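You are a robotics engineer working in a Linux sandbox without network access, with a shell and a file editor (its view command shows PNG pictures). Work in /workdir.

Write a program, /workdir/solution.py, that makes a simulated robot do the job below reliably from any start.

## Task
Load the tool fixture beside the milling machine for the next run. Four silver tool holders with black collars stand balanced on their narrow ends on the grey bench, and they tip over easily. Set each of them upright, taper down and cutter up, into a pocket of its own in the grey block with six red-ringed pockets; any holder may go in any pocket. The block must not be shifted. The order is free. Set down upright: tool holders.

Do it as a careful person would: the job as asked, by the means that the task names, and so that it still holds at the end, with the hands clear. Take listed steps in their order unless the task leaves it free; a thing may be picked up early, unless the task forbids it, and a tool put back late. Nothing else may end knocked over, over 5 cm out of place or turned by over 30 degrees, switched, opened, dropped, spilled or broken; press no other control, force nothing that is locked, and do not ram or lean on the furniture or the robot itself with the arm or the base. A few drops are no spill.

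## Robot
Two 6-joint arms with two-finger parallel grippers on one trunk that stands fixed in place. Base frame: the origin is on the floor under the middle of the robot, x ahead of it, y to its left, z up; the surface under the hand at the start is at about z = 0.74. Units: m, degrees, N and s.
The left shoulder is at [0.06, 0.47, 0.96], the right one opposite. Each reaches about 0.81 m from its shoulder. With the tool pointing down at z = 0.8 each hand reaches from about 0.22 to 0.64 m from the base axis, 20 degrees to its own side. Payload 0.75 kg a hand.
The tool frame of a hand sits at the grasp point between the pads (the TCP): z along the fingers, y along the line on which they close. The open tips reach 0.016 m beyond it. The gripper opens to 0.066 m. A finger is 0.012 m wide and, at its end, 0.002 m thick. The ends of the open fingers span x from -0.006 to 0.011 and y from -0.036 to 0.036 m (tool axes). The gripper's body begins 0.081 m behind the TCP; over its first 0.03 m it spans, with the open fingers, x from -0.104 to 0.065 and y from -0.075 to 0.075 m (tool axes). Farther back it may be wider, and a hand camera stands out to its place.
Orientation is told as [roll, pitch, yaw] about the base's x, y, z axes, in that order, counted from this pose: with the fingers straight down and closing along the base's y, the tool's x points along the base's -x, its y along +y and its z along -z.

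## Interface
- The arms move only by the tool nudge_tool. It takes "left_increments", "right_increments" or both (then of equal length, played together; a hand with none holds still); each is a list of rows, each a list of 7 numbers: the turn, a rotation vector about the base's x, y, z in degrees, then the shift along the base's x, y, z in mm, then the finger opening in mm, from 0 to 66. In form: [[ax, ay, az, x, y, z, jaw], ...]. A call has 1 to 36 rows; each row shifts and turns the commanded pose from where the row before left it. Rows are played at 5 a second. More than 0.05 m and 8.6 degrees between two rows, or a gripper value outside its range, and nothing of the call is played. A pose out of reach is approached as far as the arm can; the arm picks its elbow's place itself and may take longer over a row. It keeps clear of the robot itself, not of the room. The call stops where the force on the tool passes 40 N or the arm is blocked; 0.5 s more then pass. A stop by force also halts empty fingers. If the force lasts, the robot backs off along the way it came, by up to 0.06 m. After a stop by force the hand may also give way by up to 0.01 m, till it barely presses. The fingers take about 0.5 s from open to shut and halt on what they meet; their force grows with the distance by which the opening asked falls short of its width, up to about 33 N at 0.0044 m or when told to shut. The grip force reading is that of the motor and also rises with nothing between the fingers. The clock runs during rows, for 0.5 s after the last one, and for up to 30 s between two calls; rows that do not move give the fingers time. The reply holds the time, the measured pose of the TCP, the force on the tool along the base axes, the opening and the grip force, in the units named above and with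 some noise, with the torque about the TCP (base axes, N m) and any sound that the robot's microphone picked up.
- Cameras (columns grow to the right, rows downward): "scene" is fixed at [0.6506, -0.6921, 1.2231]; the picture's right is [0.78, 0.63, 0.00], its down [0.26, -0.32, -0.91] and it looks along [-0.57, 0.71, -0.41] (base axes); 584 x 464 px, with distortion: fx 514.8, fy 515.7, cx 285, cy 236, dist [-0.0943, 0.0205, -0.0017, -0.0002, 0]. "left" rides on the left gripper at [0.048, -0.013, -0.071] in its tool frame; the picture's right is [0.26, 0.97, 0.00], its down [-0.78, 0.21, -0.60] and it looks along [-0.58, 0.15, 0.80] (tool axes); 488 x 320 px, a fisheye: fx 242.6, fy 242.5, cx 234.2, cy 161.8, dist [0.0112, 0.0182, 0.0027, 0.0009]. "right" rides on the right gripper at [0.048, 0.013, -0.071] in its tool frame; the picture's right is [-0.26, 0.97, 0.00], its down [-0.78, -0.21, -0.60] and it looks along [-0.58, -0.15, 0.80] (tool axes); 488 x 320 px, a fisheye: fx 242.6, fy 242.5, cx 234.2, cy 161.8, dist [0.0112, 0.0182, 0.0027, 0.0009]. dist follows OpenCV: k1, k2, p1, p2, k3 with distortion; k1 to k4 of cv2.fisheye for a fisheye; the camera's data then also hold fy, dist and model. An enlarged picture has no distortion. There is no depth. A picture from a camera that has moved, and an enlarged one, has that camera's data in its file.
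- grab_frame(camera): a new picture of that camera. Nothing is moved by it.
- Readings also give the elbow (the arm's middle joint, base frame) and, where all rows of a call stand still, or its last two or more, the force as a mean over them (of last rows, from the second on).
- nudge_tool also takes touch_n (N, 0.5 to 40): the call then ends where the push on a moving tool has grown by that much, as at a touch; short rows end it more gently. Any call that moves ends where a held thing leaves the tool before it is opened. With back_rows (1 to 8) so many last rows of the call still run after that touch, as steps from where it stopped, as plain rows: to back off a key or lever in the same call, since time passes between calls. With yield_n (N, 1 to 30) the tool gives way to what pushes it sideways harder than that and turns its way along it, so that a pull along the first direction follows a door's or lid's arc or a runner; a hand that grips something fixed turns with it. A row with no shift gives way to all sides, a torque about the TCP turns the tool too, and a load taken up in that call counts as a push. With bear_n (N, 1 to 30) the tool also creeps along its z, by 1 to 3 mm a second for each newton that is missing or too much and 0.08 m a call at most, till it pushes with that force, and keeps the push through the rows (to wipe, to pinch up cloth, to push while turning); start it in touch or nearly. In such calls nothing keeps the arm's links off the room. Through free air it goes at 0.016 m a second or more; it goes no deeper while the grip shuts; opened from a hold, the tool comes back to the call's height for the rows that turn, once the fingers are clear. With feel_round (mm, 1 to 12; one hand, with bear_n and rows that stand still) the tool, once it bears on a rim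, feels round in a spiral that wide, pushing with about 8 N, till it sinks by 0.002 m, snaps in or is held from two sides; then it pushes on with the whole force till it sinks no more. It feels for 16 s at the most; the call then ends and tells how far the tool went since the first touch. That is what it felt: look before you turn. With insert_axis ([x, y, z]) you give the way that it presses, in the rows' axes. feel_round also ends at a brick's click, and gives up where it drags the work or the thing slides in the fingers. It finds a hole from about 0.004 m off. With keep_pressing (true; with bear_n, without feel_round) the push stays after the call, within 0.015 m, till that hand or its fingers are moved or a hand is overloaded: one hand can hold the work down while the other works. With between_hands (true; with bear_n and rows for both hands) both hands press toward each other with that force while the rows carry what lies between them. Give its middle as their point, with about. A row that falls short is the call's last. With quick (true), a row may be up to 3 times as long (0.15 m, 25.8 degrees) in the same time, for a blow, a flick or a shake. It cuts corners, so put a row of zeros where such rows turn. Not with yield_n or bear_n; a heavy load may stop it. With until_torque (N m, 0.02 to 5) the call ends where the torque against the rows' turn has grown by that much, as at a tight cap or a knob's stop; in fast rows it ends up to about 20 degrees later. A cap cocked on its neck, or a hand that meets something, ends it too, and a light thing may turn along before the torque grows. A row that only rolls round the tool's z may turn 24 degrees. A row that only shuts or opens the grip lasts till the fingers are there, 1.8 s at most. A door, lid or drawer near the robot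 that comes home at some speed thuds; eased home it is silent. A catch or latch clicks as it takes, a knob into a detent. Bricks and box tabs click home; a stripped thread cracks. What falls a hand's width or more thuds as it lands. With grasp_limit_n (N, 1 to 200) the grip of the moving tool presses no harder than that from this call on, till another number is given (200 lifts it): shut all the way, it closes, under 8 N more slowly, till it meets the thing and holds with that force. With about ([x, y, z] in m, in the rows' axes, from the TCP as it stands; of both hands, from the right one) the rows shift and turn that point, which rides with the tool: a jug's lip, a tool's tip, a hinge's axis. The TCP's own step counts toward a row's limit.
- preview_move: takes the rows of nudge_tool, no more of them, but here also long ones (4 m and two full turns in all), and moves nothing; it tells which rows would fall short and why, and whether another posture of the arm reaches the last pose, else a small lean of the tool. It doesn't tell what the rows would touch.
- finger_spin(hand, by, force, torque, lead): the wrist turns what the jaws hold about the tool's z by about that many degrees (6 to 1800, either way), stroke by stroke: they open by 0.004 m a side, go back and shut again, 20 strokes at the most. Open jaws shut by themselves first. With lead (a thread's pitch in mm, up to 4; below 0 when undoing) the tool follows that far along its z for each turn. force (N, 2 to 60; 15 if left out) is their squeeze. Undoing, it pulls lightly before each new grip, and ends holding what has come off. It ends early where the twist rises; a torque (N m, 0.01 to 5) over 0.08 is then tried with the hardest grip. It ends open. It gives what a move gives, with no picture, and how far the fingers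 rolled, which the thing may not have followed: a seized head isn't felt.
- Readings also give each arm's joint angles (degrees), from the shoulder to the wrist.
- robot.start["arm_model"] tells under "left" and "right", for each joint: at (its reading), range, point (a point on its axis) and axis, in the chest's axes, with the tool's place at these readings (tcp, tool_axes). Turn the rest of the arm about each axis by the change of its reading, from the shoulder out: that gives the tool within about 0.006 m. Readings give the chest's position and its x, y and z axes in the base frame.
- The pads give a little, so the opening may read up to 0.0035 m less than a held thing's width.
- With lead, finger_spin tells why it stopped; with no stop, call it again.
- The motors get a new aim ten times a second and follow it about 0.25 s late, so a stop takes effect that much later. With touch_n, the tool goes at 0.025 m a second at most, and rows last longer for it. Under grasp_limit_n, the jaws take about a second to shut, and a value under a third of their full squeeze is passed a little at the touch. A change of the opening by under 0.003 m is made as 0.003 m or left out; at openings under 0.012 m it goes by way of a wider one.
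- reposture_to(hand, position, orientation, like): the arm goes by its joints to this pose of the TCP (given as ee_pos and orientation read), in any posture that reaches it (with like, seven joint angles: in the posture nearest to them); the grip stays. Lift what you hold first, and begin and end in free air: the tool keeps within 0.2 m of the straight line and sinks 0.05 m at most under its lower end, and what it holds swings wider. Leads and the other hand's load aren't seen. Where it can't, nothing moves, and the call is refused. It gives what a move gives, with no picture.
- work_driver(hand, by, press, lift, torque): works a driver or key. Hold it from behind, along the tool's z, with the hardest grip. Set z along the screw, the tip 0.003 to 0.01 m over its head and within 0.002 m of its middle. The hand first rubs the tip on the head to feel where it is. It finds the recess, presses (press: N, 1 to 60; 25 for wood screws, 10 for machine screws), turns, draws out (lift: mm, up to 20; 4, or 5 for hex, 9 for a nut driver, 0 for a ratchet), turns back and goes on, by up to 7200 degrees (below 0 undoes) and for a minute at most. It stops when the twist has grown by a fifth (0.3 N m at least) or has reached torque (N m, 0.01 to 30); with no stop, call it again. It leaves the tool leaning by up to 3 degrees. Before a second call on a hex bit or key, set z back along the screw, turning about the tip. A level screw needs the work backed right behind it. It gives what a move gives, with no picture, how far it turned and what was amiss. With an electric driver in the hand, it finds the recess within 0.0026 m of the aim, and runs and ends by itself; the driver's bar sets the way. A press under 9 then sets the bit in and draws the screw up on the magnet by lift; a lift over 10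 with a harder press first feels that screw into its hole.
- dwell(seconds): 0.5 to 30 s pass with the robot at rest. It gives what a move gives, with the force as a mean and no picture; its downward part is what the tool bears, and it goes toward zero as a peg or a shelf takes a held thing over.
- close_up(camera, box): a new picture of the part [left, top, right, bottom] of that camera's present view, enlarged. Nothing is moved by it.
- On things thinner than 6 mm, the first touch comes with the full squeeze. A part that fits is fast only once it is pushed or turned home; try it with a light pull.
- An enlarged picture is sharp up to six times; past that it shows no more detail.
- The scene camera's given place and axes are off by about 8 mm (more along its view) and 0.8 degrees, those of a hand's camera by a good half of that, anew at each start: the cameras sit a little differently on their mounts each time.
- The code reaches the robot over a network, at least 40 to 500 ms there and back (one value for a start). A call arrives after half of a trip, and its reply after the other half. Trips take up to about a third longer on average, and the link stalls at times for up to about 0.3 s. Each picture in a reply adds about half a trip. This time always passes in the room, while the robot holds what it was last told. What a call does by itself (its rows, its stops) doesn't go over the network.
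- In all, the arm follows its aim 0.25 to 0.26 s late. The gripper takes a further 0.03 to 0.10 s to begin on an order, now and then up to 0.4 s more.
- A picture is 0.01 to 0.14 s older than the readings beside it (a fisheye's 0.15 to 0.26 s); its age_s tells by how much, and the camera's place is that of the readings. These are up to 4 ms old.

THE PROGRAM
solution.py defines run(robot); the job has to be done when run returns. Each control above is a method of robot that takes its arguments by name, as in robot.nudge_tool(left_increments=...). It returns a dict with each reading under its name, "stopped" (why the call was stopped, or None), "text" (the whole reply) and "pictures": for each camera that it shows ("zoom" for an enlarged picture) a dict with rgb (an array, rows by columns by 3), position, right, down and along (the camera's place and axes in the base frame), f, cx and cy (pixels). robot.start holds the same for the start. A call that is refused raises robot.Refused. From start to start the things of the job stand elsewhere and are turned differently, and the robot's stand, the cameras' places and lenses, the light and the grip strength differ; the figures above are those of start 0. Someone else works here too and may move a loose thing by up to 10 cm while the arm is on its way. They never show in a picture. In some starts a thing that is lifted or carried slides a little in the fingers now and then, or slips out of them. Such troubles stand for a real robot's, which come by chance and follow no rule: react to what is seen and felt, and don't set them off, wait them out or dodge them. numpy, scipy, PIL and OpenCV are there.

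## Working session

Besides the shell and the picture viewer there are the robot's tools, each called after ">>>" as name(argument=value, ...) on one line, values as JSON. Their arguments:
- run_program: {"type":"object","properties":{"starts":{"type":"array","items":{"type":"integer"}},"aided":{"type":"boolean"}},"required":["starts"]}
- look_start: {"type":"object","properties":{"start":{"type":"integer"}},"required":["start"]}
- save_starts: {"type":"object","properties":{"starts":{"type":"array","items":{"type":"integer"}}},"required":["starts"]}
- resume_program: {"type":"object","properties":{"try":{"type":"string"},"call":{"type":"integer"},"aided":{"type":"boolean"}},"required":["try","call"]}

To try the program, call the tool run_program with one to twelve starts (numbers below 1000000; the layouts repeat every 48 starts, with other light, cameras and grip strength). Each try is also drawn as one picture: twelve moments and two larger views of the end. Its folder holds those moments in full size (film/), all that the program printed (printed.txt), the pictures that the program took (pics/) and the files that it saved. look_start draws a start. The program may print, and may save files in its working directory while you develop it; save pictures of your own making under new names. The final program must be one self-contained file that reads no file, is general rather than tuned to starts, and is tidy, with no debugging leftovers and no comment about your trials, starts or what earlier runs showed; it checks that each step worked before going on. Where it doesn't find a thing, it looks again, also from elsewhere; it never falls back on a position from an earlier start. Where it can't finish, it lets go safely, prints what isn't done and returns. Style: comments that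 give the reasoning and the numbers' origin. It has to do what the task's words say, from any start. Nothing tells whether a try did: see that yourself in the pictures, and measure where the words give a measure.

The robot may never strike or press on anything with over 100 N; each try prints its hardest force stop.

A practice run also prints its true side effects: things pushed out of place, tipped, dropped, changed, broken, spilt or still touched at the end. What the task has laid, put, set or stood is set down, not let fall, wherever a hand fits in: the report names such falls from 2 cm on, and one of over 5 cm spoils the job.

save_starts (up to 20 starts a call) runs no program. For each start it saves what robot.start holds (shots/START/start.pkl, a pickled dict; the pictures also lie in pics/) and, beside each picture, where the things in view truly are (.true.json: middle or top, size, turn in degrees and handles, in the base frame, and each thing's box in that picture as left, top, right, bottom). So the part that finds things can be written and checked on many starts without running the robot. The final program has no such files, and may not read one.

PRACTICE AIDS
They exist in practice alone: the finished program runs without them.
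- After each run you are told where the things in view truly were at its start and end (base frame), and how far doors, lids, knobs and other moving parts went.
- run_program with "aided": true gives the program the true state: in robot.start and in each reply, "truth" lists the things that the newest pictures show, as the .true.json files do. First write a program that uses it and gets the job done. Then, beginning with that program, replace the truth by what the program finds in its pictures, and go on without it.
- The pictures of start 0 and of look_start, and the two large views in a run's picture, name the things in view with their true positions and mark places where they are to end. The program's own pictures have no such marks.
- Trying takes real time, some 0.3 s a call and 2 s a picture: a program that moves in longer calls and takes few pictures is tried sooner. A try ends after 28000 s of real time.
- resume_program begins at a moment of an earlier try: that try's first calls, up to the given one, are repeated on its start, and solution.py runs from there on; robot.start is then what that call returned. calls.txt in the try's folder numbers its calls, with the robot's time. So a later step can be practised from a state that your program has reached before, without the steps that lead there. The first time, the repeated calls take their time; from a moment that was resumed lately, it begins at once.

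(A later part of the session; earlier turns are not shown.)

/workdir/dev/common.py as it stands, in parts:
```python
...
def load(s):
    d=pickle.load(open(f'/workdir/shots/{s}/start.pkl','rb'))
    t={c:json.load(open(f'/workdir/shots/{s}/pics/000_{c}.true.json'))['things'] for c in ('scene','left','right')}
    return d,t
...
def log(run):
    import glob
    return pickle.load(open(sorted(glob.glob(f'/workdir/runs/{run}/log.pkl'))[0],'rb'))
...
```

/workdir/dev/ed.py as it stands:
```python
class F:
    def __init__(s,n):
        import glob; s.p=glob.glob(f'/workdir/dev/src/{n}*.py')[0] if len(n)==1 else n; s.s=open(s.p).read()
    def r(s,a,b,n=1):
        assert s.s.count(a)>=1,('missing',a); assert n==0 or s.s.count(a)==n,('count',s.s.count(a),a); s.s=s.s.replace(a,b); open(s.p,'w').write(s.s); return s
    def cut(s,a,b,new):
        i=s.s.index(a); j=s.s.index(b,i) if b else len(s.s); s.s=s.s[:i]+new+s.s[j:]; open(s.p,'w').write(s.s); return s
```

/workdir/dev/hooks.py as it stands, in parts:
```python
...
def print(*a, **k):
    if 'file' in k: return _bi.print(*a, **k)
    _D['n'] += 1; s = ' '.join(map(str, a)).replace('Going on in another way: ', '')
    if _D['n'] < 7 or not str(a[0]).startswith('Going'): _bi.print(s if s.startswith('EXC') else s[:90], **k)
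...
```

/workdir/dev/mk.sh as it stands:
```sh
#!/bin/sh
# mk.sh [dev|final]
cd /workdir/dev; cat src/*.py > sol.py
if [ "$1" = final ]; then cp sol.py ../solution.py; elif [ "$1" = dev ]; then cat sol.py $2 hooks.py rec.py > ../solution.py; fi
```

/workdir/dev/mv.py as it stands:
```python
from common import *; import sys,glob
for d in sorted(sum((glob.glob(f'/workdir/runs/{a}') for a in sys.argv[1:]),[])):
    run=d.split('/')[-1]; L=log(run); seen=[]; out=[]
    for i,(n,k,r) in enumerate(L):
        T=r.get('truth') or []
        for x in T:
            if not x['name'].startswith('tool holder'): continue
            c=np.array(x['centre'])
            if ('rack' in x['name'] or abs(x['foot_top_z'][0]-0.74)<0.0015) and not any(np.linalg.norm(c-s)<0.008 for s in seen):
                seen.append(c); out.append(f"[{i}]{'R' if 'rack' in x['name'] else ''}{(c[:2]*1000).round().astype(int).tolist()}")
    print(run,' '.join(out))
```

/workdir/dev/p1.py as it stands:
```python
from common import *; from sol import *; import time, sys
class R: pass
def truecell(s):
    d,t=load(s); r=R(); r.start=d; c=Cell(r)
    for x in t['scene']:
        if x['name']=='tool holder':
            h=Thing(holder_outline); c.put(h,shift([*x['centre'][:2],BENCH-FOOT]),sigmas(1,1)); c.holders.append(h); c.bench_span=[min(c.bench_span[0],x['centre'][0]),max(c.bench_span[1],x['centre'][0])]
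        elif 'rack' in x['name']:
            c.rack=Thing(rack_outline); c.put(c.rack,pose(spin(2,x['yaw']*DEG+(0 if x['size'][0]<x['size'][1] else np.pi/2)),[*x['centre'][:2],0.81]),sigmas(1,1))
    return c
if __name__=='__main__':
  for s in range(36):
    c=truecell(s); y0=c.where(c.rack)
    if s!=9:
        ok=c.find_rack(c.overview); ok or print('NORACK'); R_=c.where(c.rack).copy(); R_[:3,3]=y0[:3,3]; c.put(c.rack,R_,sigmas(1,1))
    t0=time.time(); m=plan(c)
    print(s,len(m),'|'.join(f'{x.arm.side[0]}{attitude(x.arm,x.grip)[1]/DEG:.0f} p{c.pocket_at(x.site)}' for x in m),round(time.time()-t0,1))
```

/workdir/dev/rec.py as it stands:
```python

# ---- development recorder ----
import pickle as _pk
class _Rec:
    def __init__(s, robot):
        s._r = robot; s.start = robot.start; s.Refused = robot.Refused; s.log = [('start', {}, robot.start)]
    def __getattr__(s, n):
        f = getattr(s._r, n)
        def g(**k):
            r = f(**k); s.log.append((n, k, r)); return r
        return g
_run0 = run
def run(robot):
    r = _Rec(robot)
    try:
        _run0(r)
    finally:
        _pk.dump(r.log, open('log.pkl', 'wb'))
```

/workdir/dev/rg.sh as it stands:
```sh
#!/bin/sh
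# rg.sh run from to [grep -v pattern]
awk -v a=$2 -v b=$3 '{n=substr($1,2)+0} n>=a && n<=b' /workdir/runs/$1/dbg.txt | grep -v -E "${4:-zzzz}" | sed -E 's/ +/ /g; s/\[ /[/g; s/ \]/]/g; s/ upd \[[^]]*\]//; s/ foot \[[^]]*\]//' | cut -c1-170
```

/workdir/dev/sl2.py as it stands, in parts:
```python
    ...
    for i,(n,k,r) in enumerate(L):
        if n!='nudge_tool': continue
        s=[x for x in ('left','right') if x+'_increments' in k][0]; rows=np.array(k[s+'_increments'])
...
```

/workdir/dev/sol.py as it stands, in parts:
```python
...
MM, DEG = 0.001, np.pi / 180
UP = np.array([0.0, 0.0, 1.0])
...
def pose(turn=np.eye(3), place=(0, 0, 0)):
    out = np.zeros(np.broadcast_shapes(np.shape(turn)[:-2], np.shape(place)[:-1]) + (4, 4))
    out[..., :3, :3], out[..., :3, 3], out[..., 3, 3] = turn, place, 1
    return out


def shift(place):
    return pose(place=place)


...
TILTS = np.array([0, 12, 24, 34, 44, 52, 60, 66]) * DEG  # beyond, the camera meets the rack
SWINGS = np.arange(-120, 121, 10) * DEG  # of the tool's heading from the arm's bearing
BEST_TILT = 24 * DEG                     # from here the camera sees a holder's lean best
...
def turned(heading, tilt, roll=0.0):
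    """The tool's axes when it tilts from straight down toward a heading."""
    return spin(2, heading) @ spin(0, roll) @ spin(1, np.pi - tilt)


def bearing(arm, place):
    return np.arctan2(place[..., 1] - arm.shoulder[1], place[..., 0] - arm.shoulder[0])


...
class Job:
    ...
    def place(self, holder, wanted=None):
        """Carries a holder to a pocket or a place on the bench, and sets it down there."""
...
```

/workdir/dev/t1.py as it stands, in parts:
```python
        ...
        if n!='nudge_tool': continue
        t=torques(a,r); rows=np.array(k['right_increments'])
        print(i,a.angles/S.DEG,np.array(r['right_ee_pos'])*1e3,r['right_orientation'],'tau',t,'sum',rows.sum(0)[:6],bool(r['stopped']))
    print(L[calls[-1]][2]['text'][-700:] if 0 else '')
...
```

```bash
cd /workdir/dev; export OMP_NUM_THREADS=1 OPENBLAS_NUM_THREADS=1; cat > e.py <<'E'
from ed import *
f=F('f')
f.r('''BEST_TILT = 24 * DEG                     # from here the camera sees a holder's lean best
GRIP_POINT = np.array([2, 0, -3]) * MM   # in the tool frame: the nut lies wholly on the pads
''','''BEST_TILT = 12 * DEG                     # the camera sees a holder's lean, the tips its cutter
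PAD_MIDDLE = np.array([2, 0, -3]) * MM   # in the tool frame
''')
f.r('''def grips_at(arm, place, point=GRIP_POINT):
    """Tool poses, by tilt and swing, that bring a point of the tool to a place."""
    return pose(turned(bearing(arm, place) + SWINGS, TILTS[:, None]), place) @ shift(-point)
''','''def poses_at(arm, place, point):
    """Tool poses, by tilt and swing, that bring a point of the tool to a place."""
    return pose(turned(bearing(arm, place) + SWINGS, TILTS[:, None]), place) @ shift(-point)


def grips_at(arm, place):
    """The same for taking an upright holder. The fingers close in toward their tips, so they
    bear on the nut's lower rim; its axis runs through the tips, which catch it if it slides."""
    return poses_at(arm, place - UP * 11 * MM, np.array([1.5, 0, 6]) * MM)
''')
f.r('grips_at(arm, place, sight)','poses_at(arm, place, sight)').r('GRIP_POINT','PAD_MIDDLE',0).r('1.5 * (TILTS[:, None] - BEST_TILT) ** 2','5 * (TILTS[:, None] - BEST_TILT) ** 2')
f.r("# the camera sees a holder's lean, the tips its cutter","# steep grips are surest; this one still shows the lean")
F('g').r('GRIP_POINT','PAD_MIDDLE',0)
E
python3 e.py; ./mk.sh dev; python3 p1.py | cut -d' ' -f1,3- | sed 's/ p[0-9]//g; s/ [0-9.]*$//' | tr '\n' ';'
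```

```text
0 r24|r12|l24|l24;1 r12|r24|r24|l24;2 r12|r12|l34|l34;3 r24|r12|l24|l24;4 r24|l44|r12|l34;5 r12|l34|l24|l24;6 r34|r44|l34|r12;7 r34|r12|r34|l34;8 l34|r12|l34|r12|l34;9 r12|r34|r34|r12;10 r34|l34|r12|l34;11 l24|r12|l12|l12;12 r12|r12|r24|l12 pNone|r12;13 r12|r24|l34|r12|l34;14 l34|r24|r12|l24;15 l34|r12|r12|l52|l34;16 r12|r24|l24|r34;17 l34|r12|r12|r34|l34;18 r24|r12|l24|l24;19 r24|r12|r12|l12 pNone|r12;20 r12|r12|r24|l12 pNone|r12;21 r12|r24|l34|l24;22 r24|r12|l24|l12;23 r34|l12 pNone|r12|l44|r12;24 r12|r24|r24|l12 pNone|r12;25 r12|r34|l44|r34;26 r24|r12|l34|l34;27 r12|r44|l34|l34;28 r12|r24|l12 pNone|r12|l44;29 r12|r24|l12 pNone|r12|l24 pNone|r12;30 r12|r24|l34|l24;31 l34|r24|r12|l24;32 r12|r24|l12 pNone|r12|r44;33 r12|l24|l24|l12;34 r34|r12|l12 pNone|r12|l44;35 r24|l34|l24|r12;
```

>>> run_program(starts=[10,19,20,29,34,24,12,23,1,2,3,67], aided=true)

```text
start 10: the program ran to its end; ended at 302 s after 174 calls; force stops 0; side effects: none; picture: runs/018_start10/film.png
truly, at the start (base frame, m): tool holder middle [0.447, 0.21, 0.821], turned -138.0 degrees; tool holder rack middle [0.386, -0.106, 0.775], turned -73.0 degrees; tool holder middle [0.347, -0.3, 0.821], turned -53.0 degrees; tool holder middle [0.245, 0.177, 0.821], turned 54.0 degrees; tool holder middle [0.321, 0.096, 0.821], turned 161.0 degrees
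truly, at the end (base frame, m): tool holder middle [0.309, -0.093, 0.825], turned 158.0 degrees; tool holder rack middle [0.386, -0.106, 0.775], turned -73.0 degrees; tool holder middle [0.329, -0.159, 0.825], turned -44.0 degrees; tool holder middle [0.376, -0.073, 0.825], turned 89.0 degrees; tool holder middle [0.463, -0.119, 0.825], turned 87.0 degrees; vice jaw middle [0.404, -0.73, 0.806], slid to 0.0 (shut 0.0, open 0.008); vice screw middle [0.427, -0.73, 0.789], turned to -0.0 degrees (shut 0.0, open -720.0); fixture pallet middle [0.37, -0.73, 0.774], turned -90.0 degrees
truly, parts that move: vice jaw slides from 0 (shut) to 8 (open) mm: 0 at the start, 0 to 0 on the way, 0 at the end; vice screw turns from 0 (shut) to -720 (open) degrees: -0 at the start, -0 to -0 on the way, -0 at the end
All holders sit upright in their pockets.

start 19: the program ran to its end; ended at 396 s after 201 calls; force stops 0; side effects: none; picture: runs/018_start19/film.png
truly, at the start (base frame, m): tool holder middle [0.43, -0.027, 0.821], turned -115.0 degrees; tool holder rack middle [0.43, -0.18, 0.775], turned 0.0 degrees; tool holder middle [0.473, -0.343, 0.821], turned -74.0 degrees; tool holder middle [0.278, -0.01, 0.821], turned 47.0 degrees; tool holder middle [0.463, 0.155, 0.821], turned 71.0 degrees
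truly, at the end (base frame, m): tool holder middle [0.465, -0.11, 0.825], turned -148.0 degrees; tool holder rack middle [0.43, -0.18, 0.775], turned 0.0 degrees; tool holder middle [0.465, -0.25, 0.825], turned -92.0 degrees; tool holder middle [0.395, -0.25, 0.825], turned -15.0 degrees; tool holder middle [0.395, -0.11, 0.825], turned 12.0 degrees
truly, parts that move: vice screw turns from 0 (shut) to -720 (open) degrees: -0 at the start, -0 to -0 on the way, -0 at the end; rack clear button slides from 0 (shut) to 3 (open) mm: -0 at the start, -0 to -0 on the way, -0 at the end
All holders sit upright in their pockets.

start 20: the program ran to its end; ended at 450 s after 224 calls; force stops 0; side effects: none; picture: runs/018_start20/film.png
truly, at the start (base frame, m): tool holder middle [0.333, -0.006, 0.821], turned -1.0 degrees; tool holder rack middle [0.352, -0.279, 0.775], turned 65.0 degrees; tool holder middle [0.413, -0.471, 0.821], turned 30.0 degrees; tool holder middle [0.262, 0.107, 0.821], turned 79.0 degrees; tool holder middle [0.39, 0.194, 0.821], turned -169.0 degrees
truly, at the end (base frame, m): tool holder middle [0.304, -0.218, 0.825], turned -24.0 degrees; tool holder rack middle [0.352, -0.279, 0.775], turned 65.0 degrees; tool holder middle [0.43, -0.277, 0.825], turned 109.0 degrees; tool holder middle [0.4, -0.341, 0.825], turned 70.0 degrees; tool holder middle [0.274, -0.28, 0.825], turned 156.0 degrees
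truly, parts that move: vice screw turns from 0 (shut) to -720 (open) degrees: -0 at the start, -0 to -0 on the way, -0 at the end; vice jaw slides from 0 (shut) to 8 (open) mm: 0 at the start, 0 to 0 on the way, 0 at the end; rack clear button slides from 0 (shut) to 3 (open) mm: -0 at the start, -0 to -0 on the way, -0 at the end
the right arm was stopped: stopped in row 15 (right hand): the held thing left the tool; t
the left arm was stopped: stopped in row 8 (left hand): the held thing left the tool; the 
All holders sit upright in their pockets.

start 29: the program ran to its end; ended at 437 s after 241 calls; force stops 0; side effects: none; picture: runs/018_start29/film.png
truly, at the start (base frame, m): tool holder middle [0.522, 0.202, 0.821], turned -164.0 degrees; tool holder rack middle [0.456, -0.242, 0.775], turned 98.0 degrees; tool holder middle [0.445, -0.441, 0.821], turned -69.0 degrees; tool holder middle [0.336, 0.053, 0.821], turned 98.0 degrees; tool holder middle [0.339, 0.216, 0.821], turned 113.0 degrees
truly, at the end (base frame, m): tool holder middle [0.392, -0.286, 0.825], turned -159.0 degrees; tool holder rack middle [0.456, -0.242, 0.775], turned 98.0 degrees; tool holder middle [0.53, -0.267, 0.825], turned -49.0 degrees; tool holder middle [0.452, -0.207, 0.825], turned 38.0 degrees; tool holder middle [0.382, -0.216, 0.825], turned 59.0 degrees; vice jaw middle [0.454, -0.73, 0.806], slid to 0.0 (shut 0.0, open 0.008)
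truly, parts that move: vice jaw slides from 0 (shut) to 8 (open) mm: 0 at the start, 0 to 0 on the way, 0 at the end; vice screw turns from 0 (shut) to -720 (open) degrees: -0 at the start, -0 to -0 on the way, -0 at the end; rack clear button slides from 0 (shut) to 3 (open) mm: -0 at the start, -0 to -0 on the way, -0 at the end
All holders sit upright in their pockets.

start 34: the program ran to its end; ended at 370 s after 207 calls; force stops 0; side effects: none; picture: runs/018_start34/film.png
truly, at the start (base frame, m): tool holder middle [0.451, 0.04, 0.821], turned -174.0 degrees; tool holder rack middle [0.385, -0.15, 0.775], turned -73.0 degrees; tool holder middle [0.396, -0.352, 0.821], turned -147.0 degrees; tool holder middle [0.361, 0.128, 0.821], turned 118.0 degrees; tool holder middle [0.232, 0.176, 0.821], turned 172.0 degrees
truly, at the end (base frame, m): tool holder middle [0.442, -0.096, 0.825], turned -152.0 degrees; tool holder rack middle [0.385, -0.15, 0.775], turned -73.0 degrees; tool holder middle [0.395, -0.184, 0.825], turned -128.0 degrees; tool holder middle [0.308, -0.137, 0.825], turned 140.0 degrees; tool holder middle [0.328, -0.204, 0.825], turned 88.0 degrees; vice jaw middle [0.404, -0.73, 0.806], slid to 0.0 (shut 0.0, open 0.008); vice screw middle [0.427, -0.73, 0.789], turned to -0.0 degrees (shut 0.0, open -720.0); fixture pallet middle [0.37, -0.73, 0.774], turned -90.0 degrees
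truly, parts that move: vice jaw slides from 0 (shut) to 8 (open) mm: 0 at the start, 0 to 0 on the way, 0 at the end; vice screw turns from 0 (shut) to -720 (open) degrees: -0 at the start, -0 to -0 on the way, -0 at the end; rack clear button slides from 0 (shut) to 3 (open) mm: -0 at the start, -0 to -0 on the way, -0 at the end
All holders sit upright in their pockets.

start 24: the program ran to its end; ended at 348 s after 217 calls; force stops 0; side effects: none; picture: runs/018_start24/film.png
truly, at the start (base frame, m): tool holder middle [0.37, 0.034, 0.821], turned -90.0 degrees; tool holder rack middle [0.39, -0.274, 0.775], turned -143.0 degrees; tool holder middle [0.431, -0.497, 0.821], turned -46.0 degrees; tool holder middle [0.269, 0.091, 0.821], turned -58.0 degrees; tool holder middle [0.413, 0.255, 0.821], turned -57.0 degrees; aluminium blank middle [0.6, -0.553, 0.758], turned -91.0 degrees; parts tray middle [0.6, -0.61, 0.751], turned -90.0 degrees; aluminium blank middle [0.6, -0.665, 0.758], turned -89.0 degrees
truly, at the end (base frame, m): tool holder middle [0.461, -0.308, 0.825], turned -97.0 degrees; tool holder rack middle [0.39, -0.274, 0.775], turned -143.0 degrees; tool holder middle [0.375, -0.197, 0.825], turned -1.0 degrees; tool holder middle [0.405, -0.351, 0.825], turned -64.0 degrees; tool holder middle [0.319, -0.239, 0.825], turned -100.0 degrees; fixture pallet middle [0.644, 0.489, 1.309], turned -90.0 degrees; aluminium blank middle [0.644, 0.489, 1.351], turned -90.0 degrees
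truly, parts that move: vice screw turns from 0 (shut) to -720 (open) degrees: -0 at the start, -0 to -0 on the way, -0 at the end; vice jaw slides from 0 (shut) to 8 (open) mm: 0 at the start, 0 to 0 on the way, 0 at the end; rack clear button slides from 0 (shut) to 3 (open) mm: -0 at the start, -0 to -0 on the way, -0 at the end; rack count button slides from 0 (shut) to 3 (open) mm: -0 at the start, -0 to -0 on the way, -0 at the end
All holders sit upright in their pockets.

start 12: the program ran to its end; ended at 360 s after 209 calls; force stops 0; side effects: none; picture: runs/018_start12/film.png
truly, at the start (base frame, m): tool holder middle [0.437, 0.086, 0.821], turned 100.0 degrees; tool holder rack middle [0.381, -0.265, 0.775], turned 77.0 degrees; tool holder middle [0.422, -0.446, 0.821], turned -178.0 degrees; tool holder middle [0.233, -0.056, 0.821], turned -32.0 degrees; tool holder middle [0.254, 0.11, 0.821], turned 78.0 degrees; aluminium blank middle [0.6, -0.553, 0.758], turned -91.0 degrees; parts tray middle [0.6, -0.61, 0.751], turned -90.0 degrees; aluminium blank middle [0.6, -0.665, 0.758], turned -89.0 degrees
truly, at the end (base frame, m): tool holder middle [0.305, -0.284, 0.825], turned 73.0 degrees; tool holder rack middle [0.381, -0.265, 0.775], turned 77.0 degrees; tool holder middle [0.457, -0.246, 0.825], turned -172.0 degrees; tool holder middle [0.32, -0.216, 0.825], turned -39.0 degrees; tool holder middle [0.442, -0.314, 0.825], turned 70.0 degrees; fixture pallet middle [0.644, 0.489, 1.309], turned -90.0 degrees; aluminium blank middle [0.644, 0.489, 1.351], turned -90.0 degrees
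truly, parts that move: vice screw turns from 0 (shut) to -720 (open) degrees: -0 at the start, -0 to -0 on the way, -0 at the end; rack clear button slides from 0 (shut) to 3 (open) mm: -0 at the start, -0 to -0 on the way, -0 at the end
All holders sit upright in their pockets.

start 23: the program ran to its end; ended at 415 s after 202 calls; force stops 0; side effects: none; picture: runs/018_start23/film.png
truly, at the start (base frame, m): tool holder middle [0.499, 0.169, 0.821], turned -82.0 degrees; tool holder rack middle [0.394, -0.174, 0.775], turned -103.0 degrees; tool holder middle [0.385, -0.363, 0.821], turned 66.0 degrees; tool holder middle [0.413, 0.049, 0.821], turned 175.0 degrees; tool holder middle [0.353, 0.23, 0.821], turned -32.0 degrees
truly, at the end (base frame, m): tool holder middle [0.334, -0.125, 0.825], turned -150.0 degrees; tool holder rack middle [0.394, -0.174, 0.775], turned -103.0 degrees; tool holder middle [0.318, -0.193, 0.825], turned 105.0 degrees; tool holder middle [0.47, -0.155, 0.825], turned -172.0 degrees; tool holder middle [0.455, -0.223, 0.825], turned -73.0 degrees; vice jaw middle [0.454, -0.73, 0.806], slid to 0.0 (shut 0.0, open 0.008)
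truly, parts that move: vice jaw slides from 0 (shut) to 8 (open) mm: 0 at the start, 0 to 0 on the way, 0 at the end; vice screw turns from 0 (shut) to -720 (open) degrees: -0 at the start, -0 to -0 on the way, -0 at the end; rack clear button slides from 0 (shut) to 3 (open) mm: -0 at the start, -0 to -0 on the way, -0 at the end
All holders sit upright in their pockets.

start 1: the program ran to its end; ended at 317 s after 169 calls; force stops 0; side effects: none; picture: runs/018_start1/film.png
truly, at the start (base frame, m): tool holder middle [0.327, 0.058, 0.821], turned -178.0 degrees; tool holder rack middle [0.363, -0.139, 0.775], turned 172.0 degrees; tool holder middle [0.295, -0.405, 0.821], turned -102.0 degrees; tool holder middle [0.252, 0.053, 0.821], turned 96.0 degrees; tool holder middle [0.287, 0.226, 0.821], turned -116.0 degrees
truly, at the end (base frame, m): tool holder middle [0.319, -0.204, 0.825], turned 121.0 degrees; tool holder rack middle [0.363, -0.139, 0.775], turned 172.0 degrees; tool holder middle [0.398, -0.143, 0.825], turned -73.0 degrees; tool holder middle [0.388, -0.213, 0.825], turned 135.0 degrees; tool holder middle [0.338, -0.065, 0.825], turned -168.0 degrees; vice jaw middle [0.354, -0.73, 0.806], slid to 0.0 (shut 0.0, open 0.008); vice screw middle [0.377, -0.73, 0.789], turned to -0.0 degrees (shut 0.0, open -720.0); fixture pallet middle [0.32, -0.73, 0.774], turned -90.0 degrees; aluminium blank middle [0.55, -0.615, 0.758], turned -89.0 degrees; sanding block middle [0.4, -0.91, 0.755], turned -78.0 degrees; hand brush middle [0.202, -0.925, 0.779], turned -90.0 degrees; parts tray middle [0.55, -0.56, 0.751], turned -90.0 degrees; aluminium blank middle [0.55, -0.503, 0.758], turned -91.0 degrees
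truly, parts that move: vice jaw slides from 0 (shut) to 8 (open) mm: 0 at the start, 0 to 0 on the way, 0 at the end; vice screw turns from 0 (shut) to -720 (open) degrees: -0 at the start, -633 to -0 on the way, -0 at the end; rack clear button slides from 0 (shut) to 3 (open) mm: -0 at the start, -0 to -0 on the way, -0 at the end
All holders sit upright in their pockets.

start 2: the program ran to its end; ended at 326 s after 170 calls; force stops 0; side effects: none; picture: runs/018_start2/film.png
truly, at the start (base frame, m): tool holder middle [0.451, 0.216, 0.821], turned 0.0 degrees; tool holder rack middle [0.38, -0.13, 0.775], turned 0.0 degrees; tool holder middle [0.403, -0.282, 0.821], turned 166.0 degrees; tool holder middle [0.226, 0.032, 0.821], turned -6.0 degrees; tool holder middle [0.367, 0.13, 0.821], turned -147.0 degrees
truly, at the end (base frame, m): tool holder middle [0.345, -0.061, 0.825], turned 12.0 degrees; tool holder rack middle [0.38, -0.13, 0.775], turned 0.0 degrees; tool holder middle [0.415, -0.2, 0.825], turned 174.0 degrees; tool holder middle [0.345, -0.2, 0.825], turned -7.0 degrees; tool holder middle [0.415, -0.06, 0.825], turned 161.0 degrees; vice jaw middle [0.404, -0.73, 0.806], slid to 0.0 (shut 0.0, open 0.008); vice screw middle [0.427, -0.73, 0.789], turned to -0.0 degrees (shut 0.0, open -720.0); fixture pallet middle [0.37, -0.73, 0.774], turned -90.0 degrees
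truly, parts that move: vice jaw slides from 0 (shut) to 8 (open) mm: 0 at the start, 0 to 0 on the way, 0 at the end; vice screw turns from 0 (shut) to -720 (open) degrees: -0 at the start, -0 to -0 on the way, -0 at the end; rack clear button slides from 0 (shut) to 3 (open) mm: -0 at the start, -0 to -0 on the way, -0 at the end
All holders sit upright in their pockets.

start 3: the program ran to its end; ended at 291 s after 172 calls; force stops 0; side effects: none; picture: runs/018_start3/film.png
truly, at the start (base frame, m): tool holder middle [0.385, 0.095, 0.821], turned -36.0 degrees; tool holder rack middle [0.305, -0.154, 0.775], turned 14.0 degrees; tool holder middle [0.341, -0.34, 0.821], turned -119.0 degrees; tool holder middle [0.225, 0.11, 0.821], turned 154.0 degrees; tool holder middle [0.343, 0.296, 0.821], turned -117.0 degrees; aluminium blank middle [0.6, -0.503, 0.758], turned -90.0 degrees; vice jaw middle [0.404, -0.73, 0.806], slid to 0.0 (shut 0.0, open 0.008); vice screw middle [0.428, -0.73, 0.789], turned to -0.0 degrees (shut 0.0, open -720.0); parts tray middle [0.6, -0.56, 0.751], turned -90.0 degrees; aluminium blank middle [0.6, -0.615, 0.758], turned -89.0 degrees; fixture pallet middle [0.37, -0.73, 0.774], turned -90.0 degrees
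truly, at the end (base frame, m): tool holder middle [0.254, -0.095, 0.825], turned 2.0 degrees; tool holder rack middle [0.305, -0.154, 0.775], turned 14.0 degrees; tool holder middle [0.288, -0.23, 0.825], turned -98.0 degrees; tool holder middle [0.339, -0.145, 0.825], turned 170.0 degrees; tool holder middle [0.322, -0.078, 0.825], turned -100.0 degrees; vice jaw middle [0.404, -0.73, 0.806], slid to 0.0 (shut 0.0, open 0.008); vice screw middle [0.428, -0.73, 0.789], turned to -0.0 degrees (shut 0.0, open -720.0); fixture pallet middle [0.37, -0.73, 0.774], turned -90.0 degrees
truly, parts that move: vice jaw slides from 0 (shut) to 8 (open) mm: 0 at the start, 0 to 0 on the way, 0 at the end; vice screw turns from 0 (shut) to -720 (open) degrees: -0 at the start, -0 to -0 on the way, -0 at the end
All holders sit upright in their pockets.

start 67: the program ran to its end; ended at 362 s after 196 calls; force stops 0; side effects: none; picture: runs/018_start67/film.png
truly, at the start (base frame, m): tool holder middle [0.43, -0.027, 0.821], turned -115.0 degrees; tool holder rack middle [0.43, -0.18, 0.775], turned 0.0 degrees; tool holder middle [0.473, -0.343, 0.821], turned -74.0 degrees; tool holder middle [0.278, -0.01, 0.821], turned 47.0 degrees; tool holder middle [0.463, 0.155, 0.821], turned 71.0 degrees
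truly, at the end (base frame, m): tool holder middle [0.465, -0.11, 0.825], turned -133.0 degrees; tool holder rack middle [0.43, -0.18, 0.775], turned 0.0 degrees; tool holder middle [0.465, -0.25, 0.825], turned -92.0 degrees; tool holder middle [0.395, -0.25, 0.825], turned -14.0 degrees; tool holder middle [0.395, -0.11, 0.825], turned 13.0 degrees
truly, parts that move: vice screw turns from 0 (shut) to -720 (open) degrees: -0 at the start, -0 to -0 on the way, -0 at the end; rack clear button slides from 0 (shut) to 3 (open) mm: -0 at the start, -0 to -0 on the way, -0 at the end; vice jaw slides from 0 (shut) to 8 (open) mm: 0 at the start, 0 to 0 on the way, 0 at the end
All holders sit upright in their pockets.
```

```bash
cd /workdir/dev; python3 sl2.py '018*' | sed 's/array//; s/  */ /g'; grep -h "vice screw turns" ../runs/*start1/*.txt | cut -c1-250; python3 - <<'E'
from common import *
L=log('018_start1'); prev=L[0][2]; best=(9,)
for i,(n,k,r) in enumerate(L):
    if n=='nudge_tool':
        if 'right_increments' in k:
            P=np.array(prev['right_ee_pos'])+np.cumsum(np.array(k['right_increments'])[:,3:6],0)/1e3
            d=np.linalg.norm(P-[0.377,-0.73,0.789],axis=1); best=min(best,(d.min(),i,tuple(P[d.argmin()].round(3))))
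        prev=r
        if 'heard' in r['text']: print(i,r['text'][r['text'].index('heard'):][:50])
print(best)
E
python3 mv.py '016*' '017*' '018*' | cut -c1-200 | awk '{print $1, NF}' | tr '\n' ';'; ./rg.sh 018_start20 100 200 "see|move|grip" | cut -c1-110
```

```text
018_start20 34 tilt 11 hand [ 1. -1. 53.] w0 31.2 w 9.4 N 25.4 26.2 (([-5., -1., 0.]), 1, 2)
018_start20 177 tilt 11 hand [ 62. -207. 49.] w0 31.4 w 7.7 N 25.8 26.2 (([ 62., -208., 0.]), 1, 340)
(np.float64(0.3138532617844466), 132, (np.float64(0.304), np.float64(-0.673), np.float64(1.089)))
016_start12 13;016_start19 13;016_start20 13;016_start23 11;016_start24 13;016_start28 11;016_start29 13;016_start32 13;016_start34 17;016_start8 11;017_start10 11;017_start19 13;017_start20 13;017_start24 13;017_start29 13;017_start34 13;018_start1 11;018_start10 11;018_start12 13;018_start19 13;018_start2 11;018_start20 13;018_start23 13;018_start24 13;018_start29 13;018_start3 11;018_start34 13;018_start67 13;[103] SITE (array([306.3, -216.2, 862.9]), 5, 56) wanted
[121] PICK h3 right swing/tilt/roll [0. 24. 0.] open 66 at [262.6 108.6 859.] lean 0
[137] SITE (array([402.8, -339.3, 862.9]), 0, 61) wanted
[156] PICK h2 left swing/tilt/roll [-10. 12. 0.] open 66 at [390.8 195.4 859.4] lean 0
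[173] SITE (array([280., 10., 859.]), None, -64) wanted
[177] TROUBLE the left arm was stopped: stopped in row 8 (left hand): the held thing left the tool; the comman
[180] SITE (array([279. , 11.2, 859.]), None, -65) OTHER
[188] PICK h2 right swing/tilt/roll [0. 12. 0.] open 66 at [278.1 12.7 858.9] lean 0
```

```bash
cd /workdir/dev; python3 - <<'E'
from common import *
for s in (9,8):
    d,t=load(s); print([x for x in t['scene'] if 'holder rack' in x['name']])
import collections
o=[]
for s in range(36):
    d,t=load(s); X={x['name']:x['centre'] for c in t.values() for x in c}
    off=[X[k][0]-v for k,v in (('vice jaw',.354),('rack clear button',.76),('parts tray',.55)) if k in X]
    H=[x['centre'][0] for x in t['scene'] if x['name']=='tool holder']
    o.append(f"{s}:{off and round(off[0],2)} h{min(H):.2f}-{max(H):.2f} r{X['tool holder rack'][0]:.2f}")
print('; '.join(o))
E
ls ../runs/003_start9/pics ../shots | tr '\n' ' ' | cut -c1-900
```

```text
[{'name': 'tool holder rack', 'centre': [0.408, -0.203, 0.775], 'size': [0.2, 0.22, 0.07], 'yaw': 95.0, 'tilt': 180, 'foot_top_z': [0.74, 0.81], 'box': [270, 278, 471, 438]}]
[{'name': 'tool holder rack', 'centre': [0.368, -0.155, 0.775], 'size': [0.2, 0.22, 0.07], 'yaw': 45.0, 'tilt': 0, 'foot_top_z': [0.74, 0.81], 'box': [249, 254, 395, 363]}]
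0:[] h0.22-0.42 r0.35; 1:[] h0.25-0.33 r0.36; 2:[] h0.23-0.45 r0.38; 3:0.05 h0.23-0.39 r0.30; 4:[] h0.41-0.51 r0.35; 5:[] h0.25-0.38 r0.32; 6:[] h0.24-0.47 r0.37; 7:[] h0.24-0.46 r0.39; 8:[] h0.28-0.48 r0.37; 9:[] h0.27-0.39 r0.41; 10:[] h0.24-0.45 r0.39; 11:[] h0.28-0.45 r0.30; 12:0.05 h0.23-0.44 r0.38; 13:[] h0.31-0.47 r0.37; 14:[] h0.26-0.46 r0.39; 15:[] h0.23-0.46 r0.40; 16:[] h0.26-0.36 r0.30; 17:[] h0.31-0.43 r0.38; 18:[] h0.22-0.40 r0.31; 19:[] h0.28-0.47 r0.43; 20:[] h0.26-0.41 r0.35; 21:[] h0.28-0.47 r0.34; 22:[] h0.28-0.45 r0.44; 23:[] h0.35-0.50 r0.39; 24:0.05 h0.27-0.43 r0.39; 25:[] h0.23-0.37 r0.35; 26:[] h0.29-0.46 r0.34; 27:[] h0.28-0.52 r0.39; 28:[] h0.30-0.47 r0.44; 29:[] h0.34-0.52 r0.46; 30:[] h0.27-0.42 r0.37; 31:[] h0.29-0.41 r0.33; 32:[] h0.32-0.49 r0.40; 33:[] h0.26-0.41 r0.29; 34:[] h0.23-0.45 r0.39; 35:[] h0.30-0.36 r0.36
../runs/003_start9/pics: 000_left.json 000_left.png 000_right.json 000_right.png 000_scene.json 000_scene.png  ../shots: 0 1 10 11 12 13 14 15 16 17 18 19 2 20 21 22 23 24 25 26 27 28 29 3 30 31 32 33 34 35 4 5 6 7 8 9 
```

>>> look_start(start=57)

```text
clock: 0.0
left_ee_pos: [0.3494, 0.0563, 1.0042]
left_orientation: [0.7, 0.5, -0.2]
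left_wrist_force: [0.2, -0.5, 1.8]
left_wrist_torque: [-0.05, 0.0, -0.04]
left_gripper_width: 0.0659
left_grasp_force: 0.0
left_joint angles: [55.0, 31.8, 0.0, 54.3, 0.0, 94.8, 54.8]
left_elbow: [0.1801, 0.2989, 1.184]
right_ee_pos: [0.3475, -0.3517, 1.0335]
right_orientation: [-0.1, 0.3, 0.0]
right_wrist_force: [0.0, -0.5, -0.8]
right_wrist_torque: [0.03, -0.02, -0.01]
right_gripper_width: 0.0659
right_grasp_force: 0.1
right_joint angles: [22.4, -8.6, 0.0, 104.8, 0.0, 84.1, 22.3]
right_elbow: [0.073, -0.4651, 1.2659]
chest position: [0.0002, 0.0003, 0.9601]
chest axes: [[1.0, 0.0, 0.0], [0.0, 1.0, 0.0], [0.0, 0.0, 1.0]]
pictures: runs/019_start57/pics/000_scene.png, runs/019_start57/pics/000_right.png, runs/019_start57/pics/000_left.png
```

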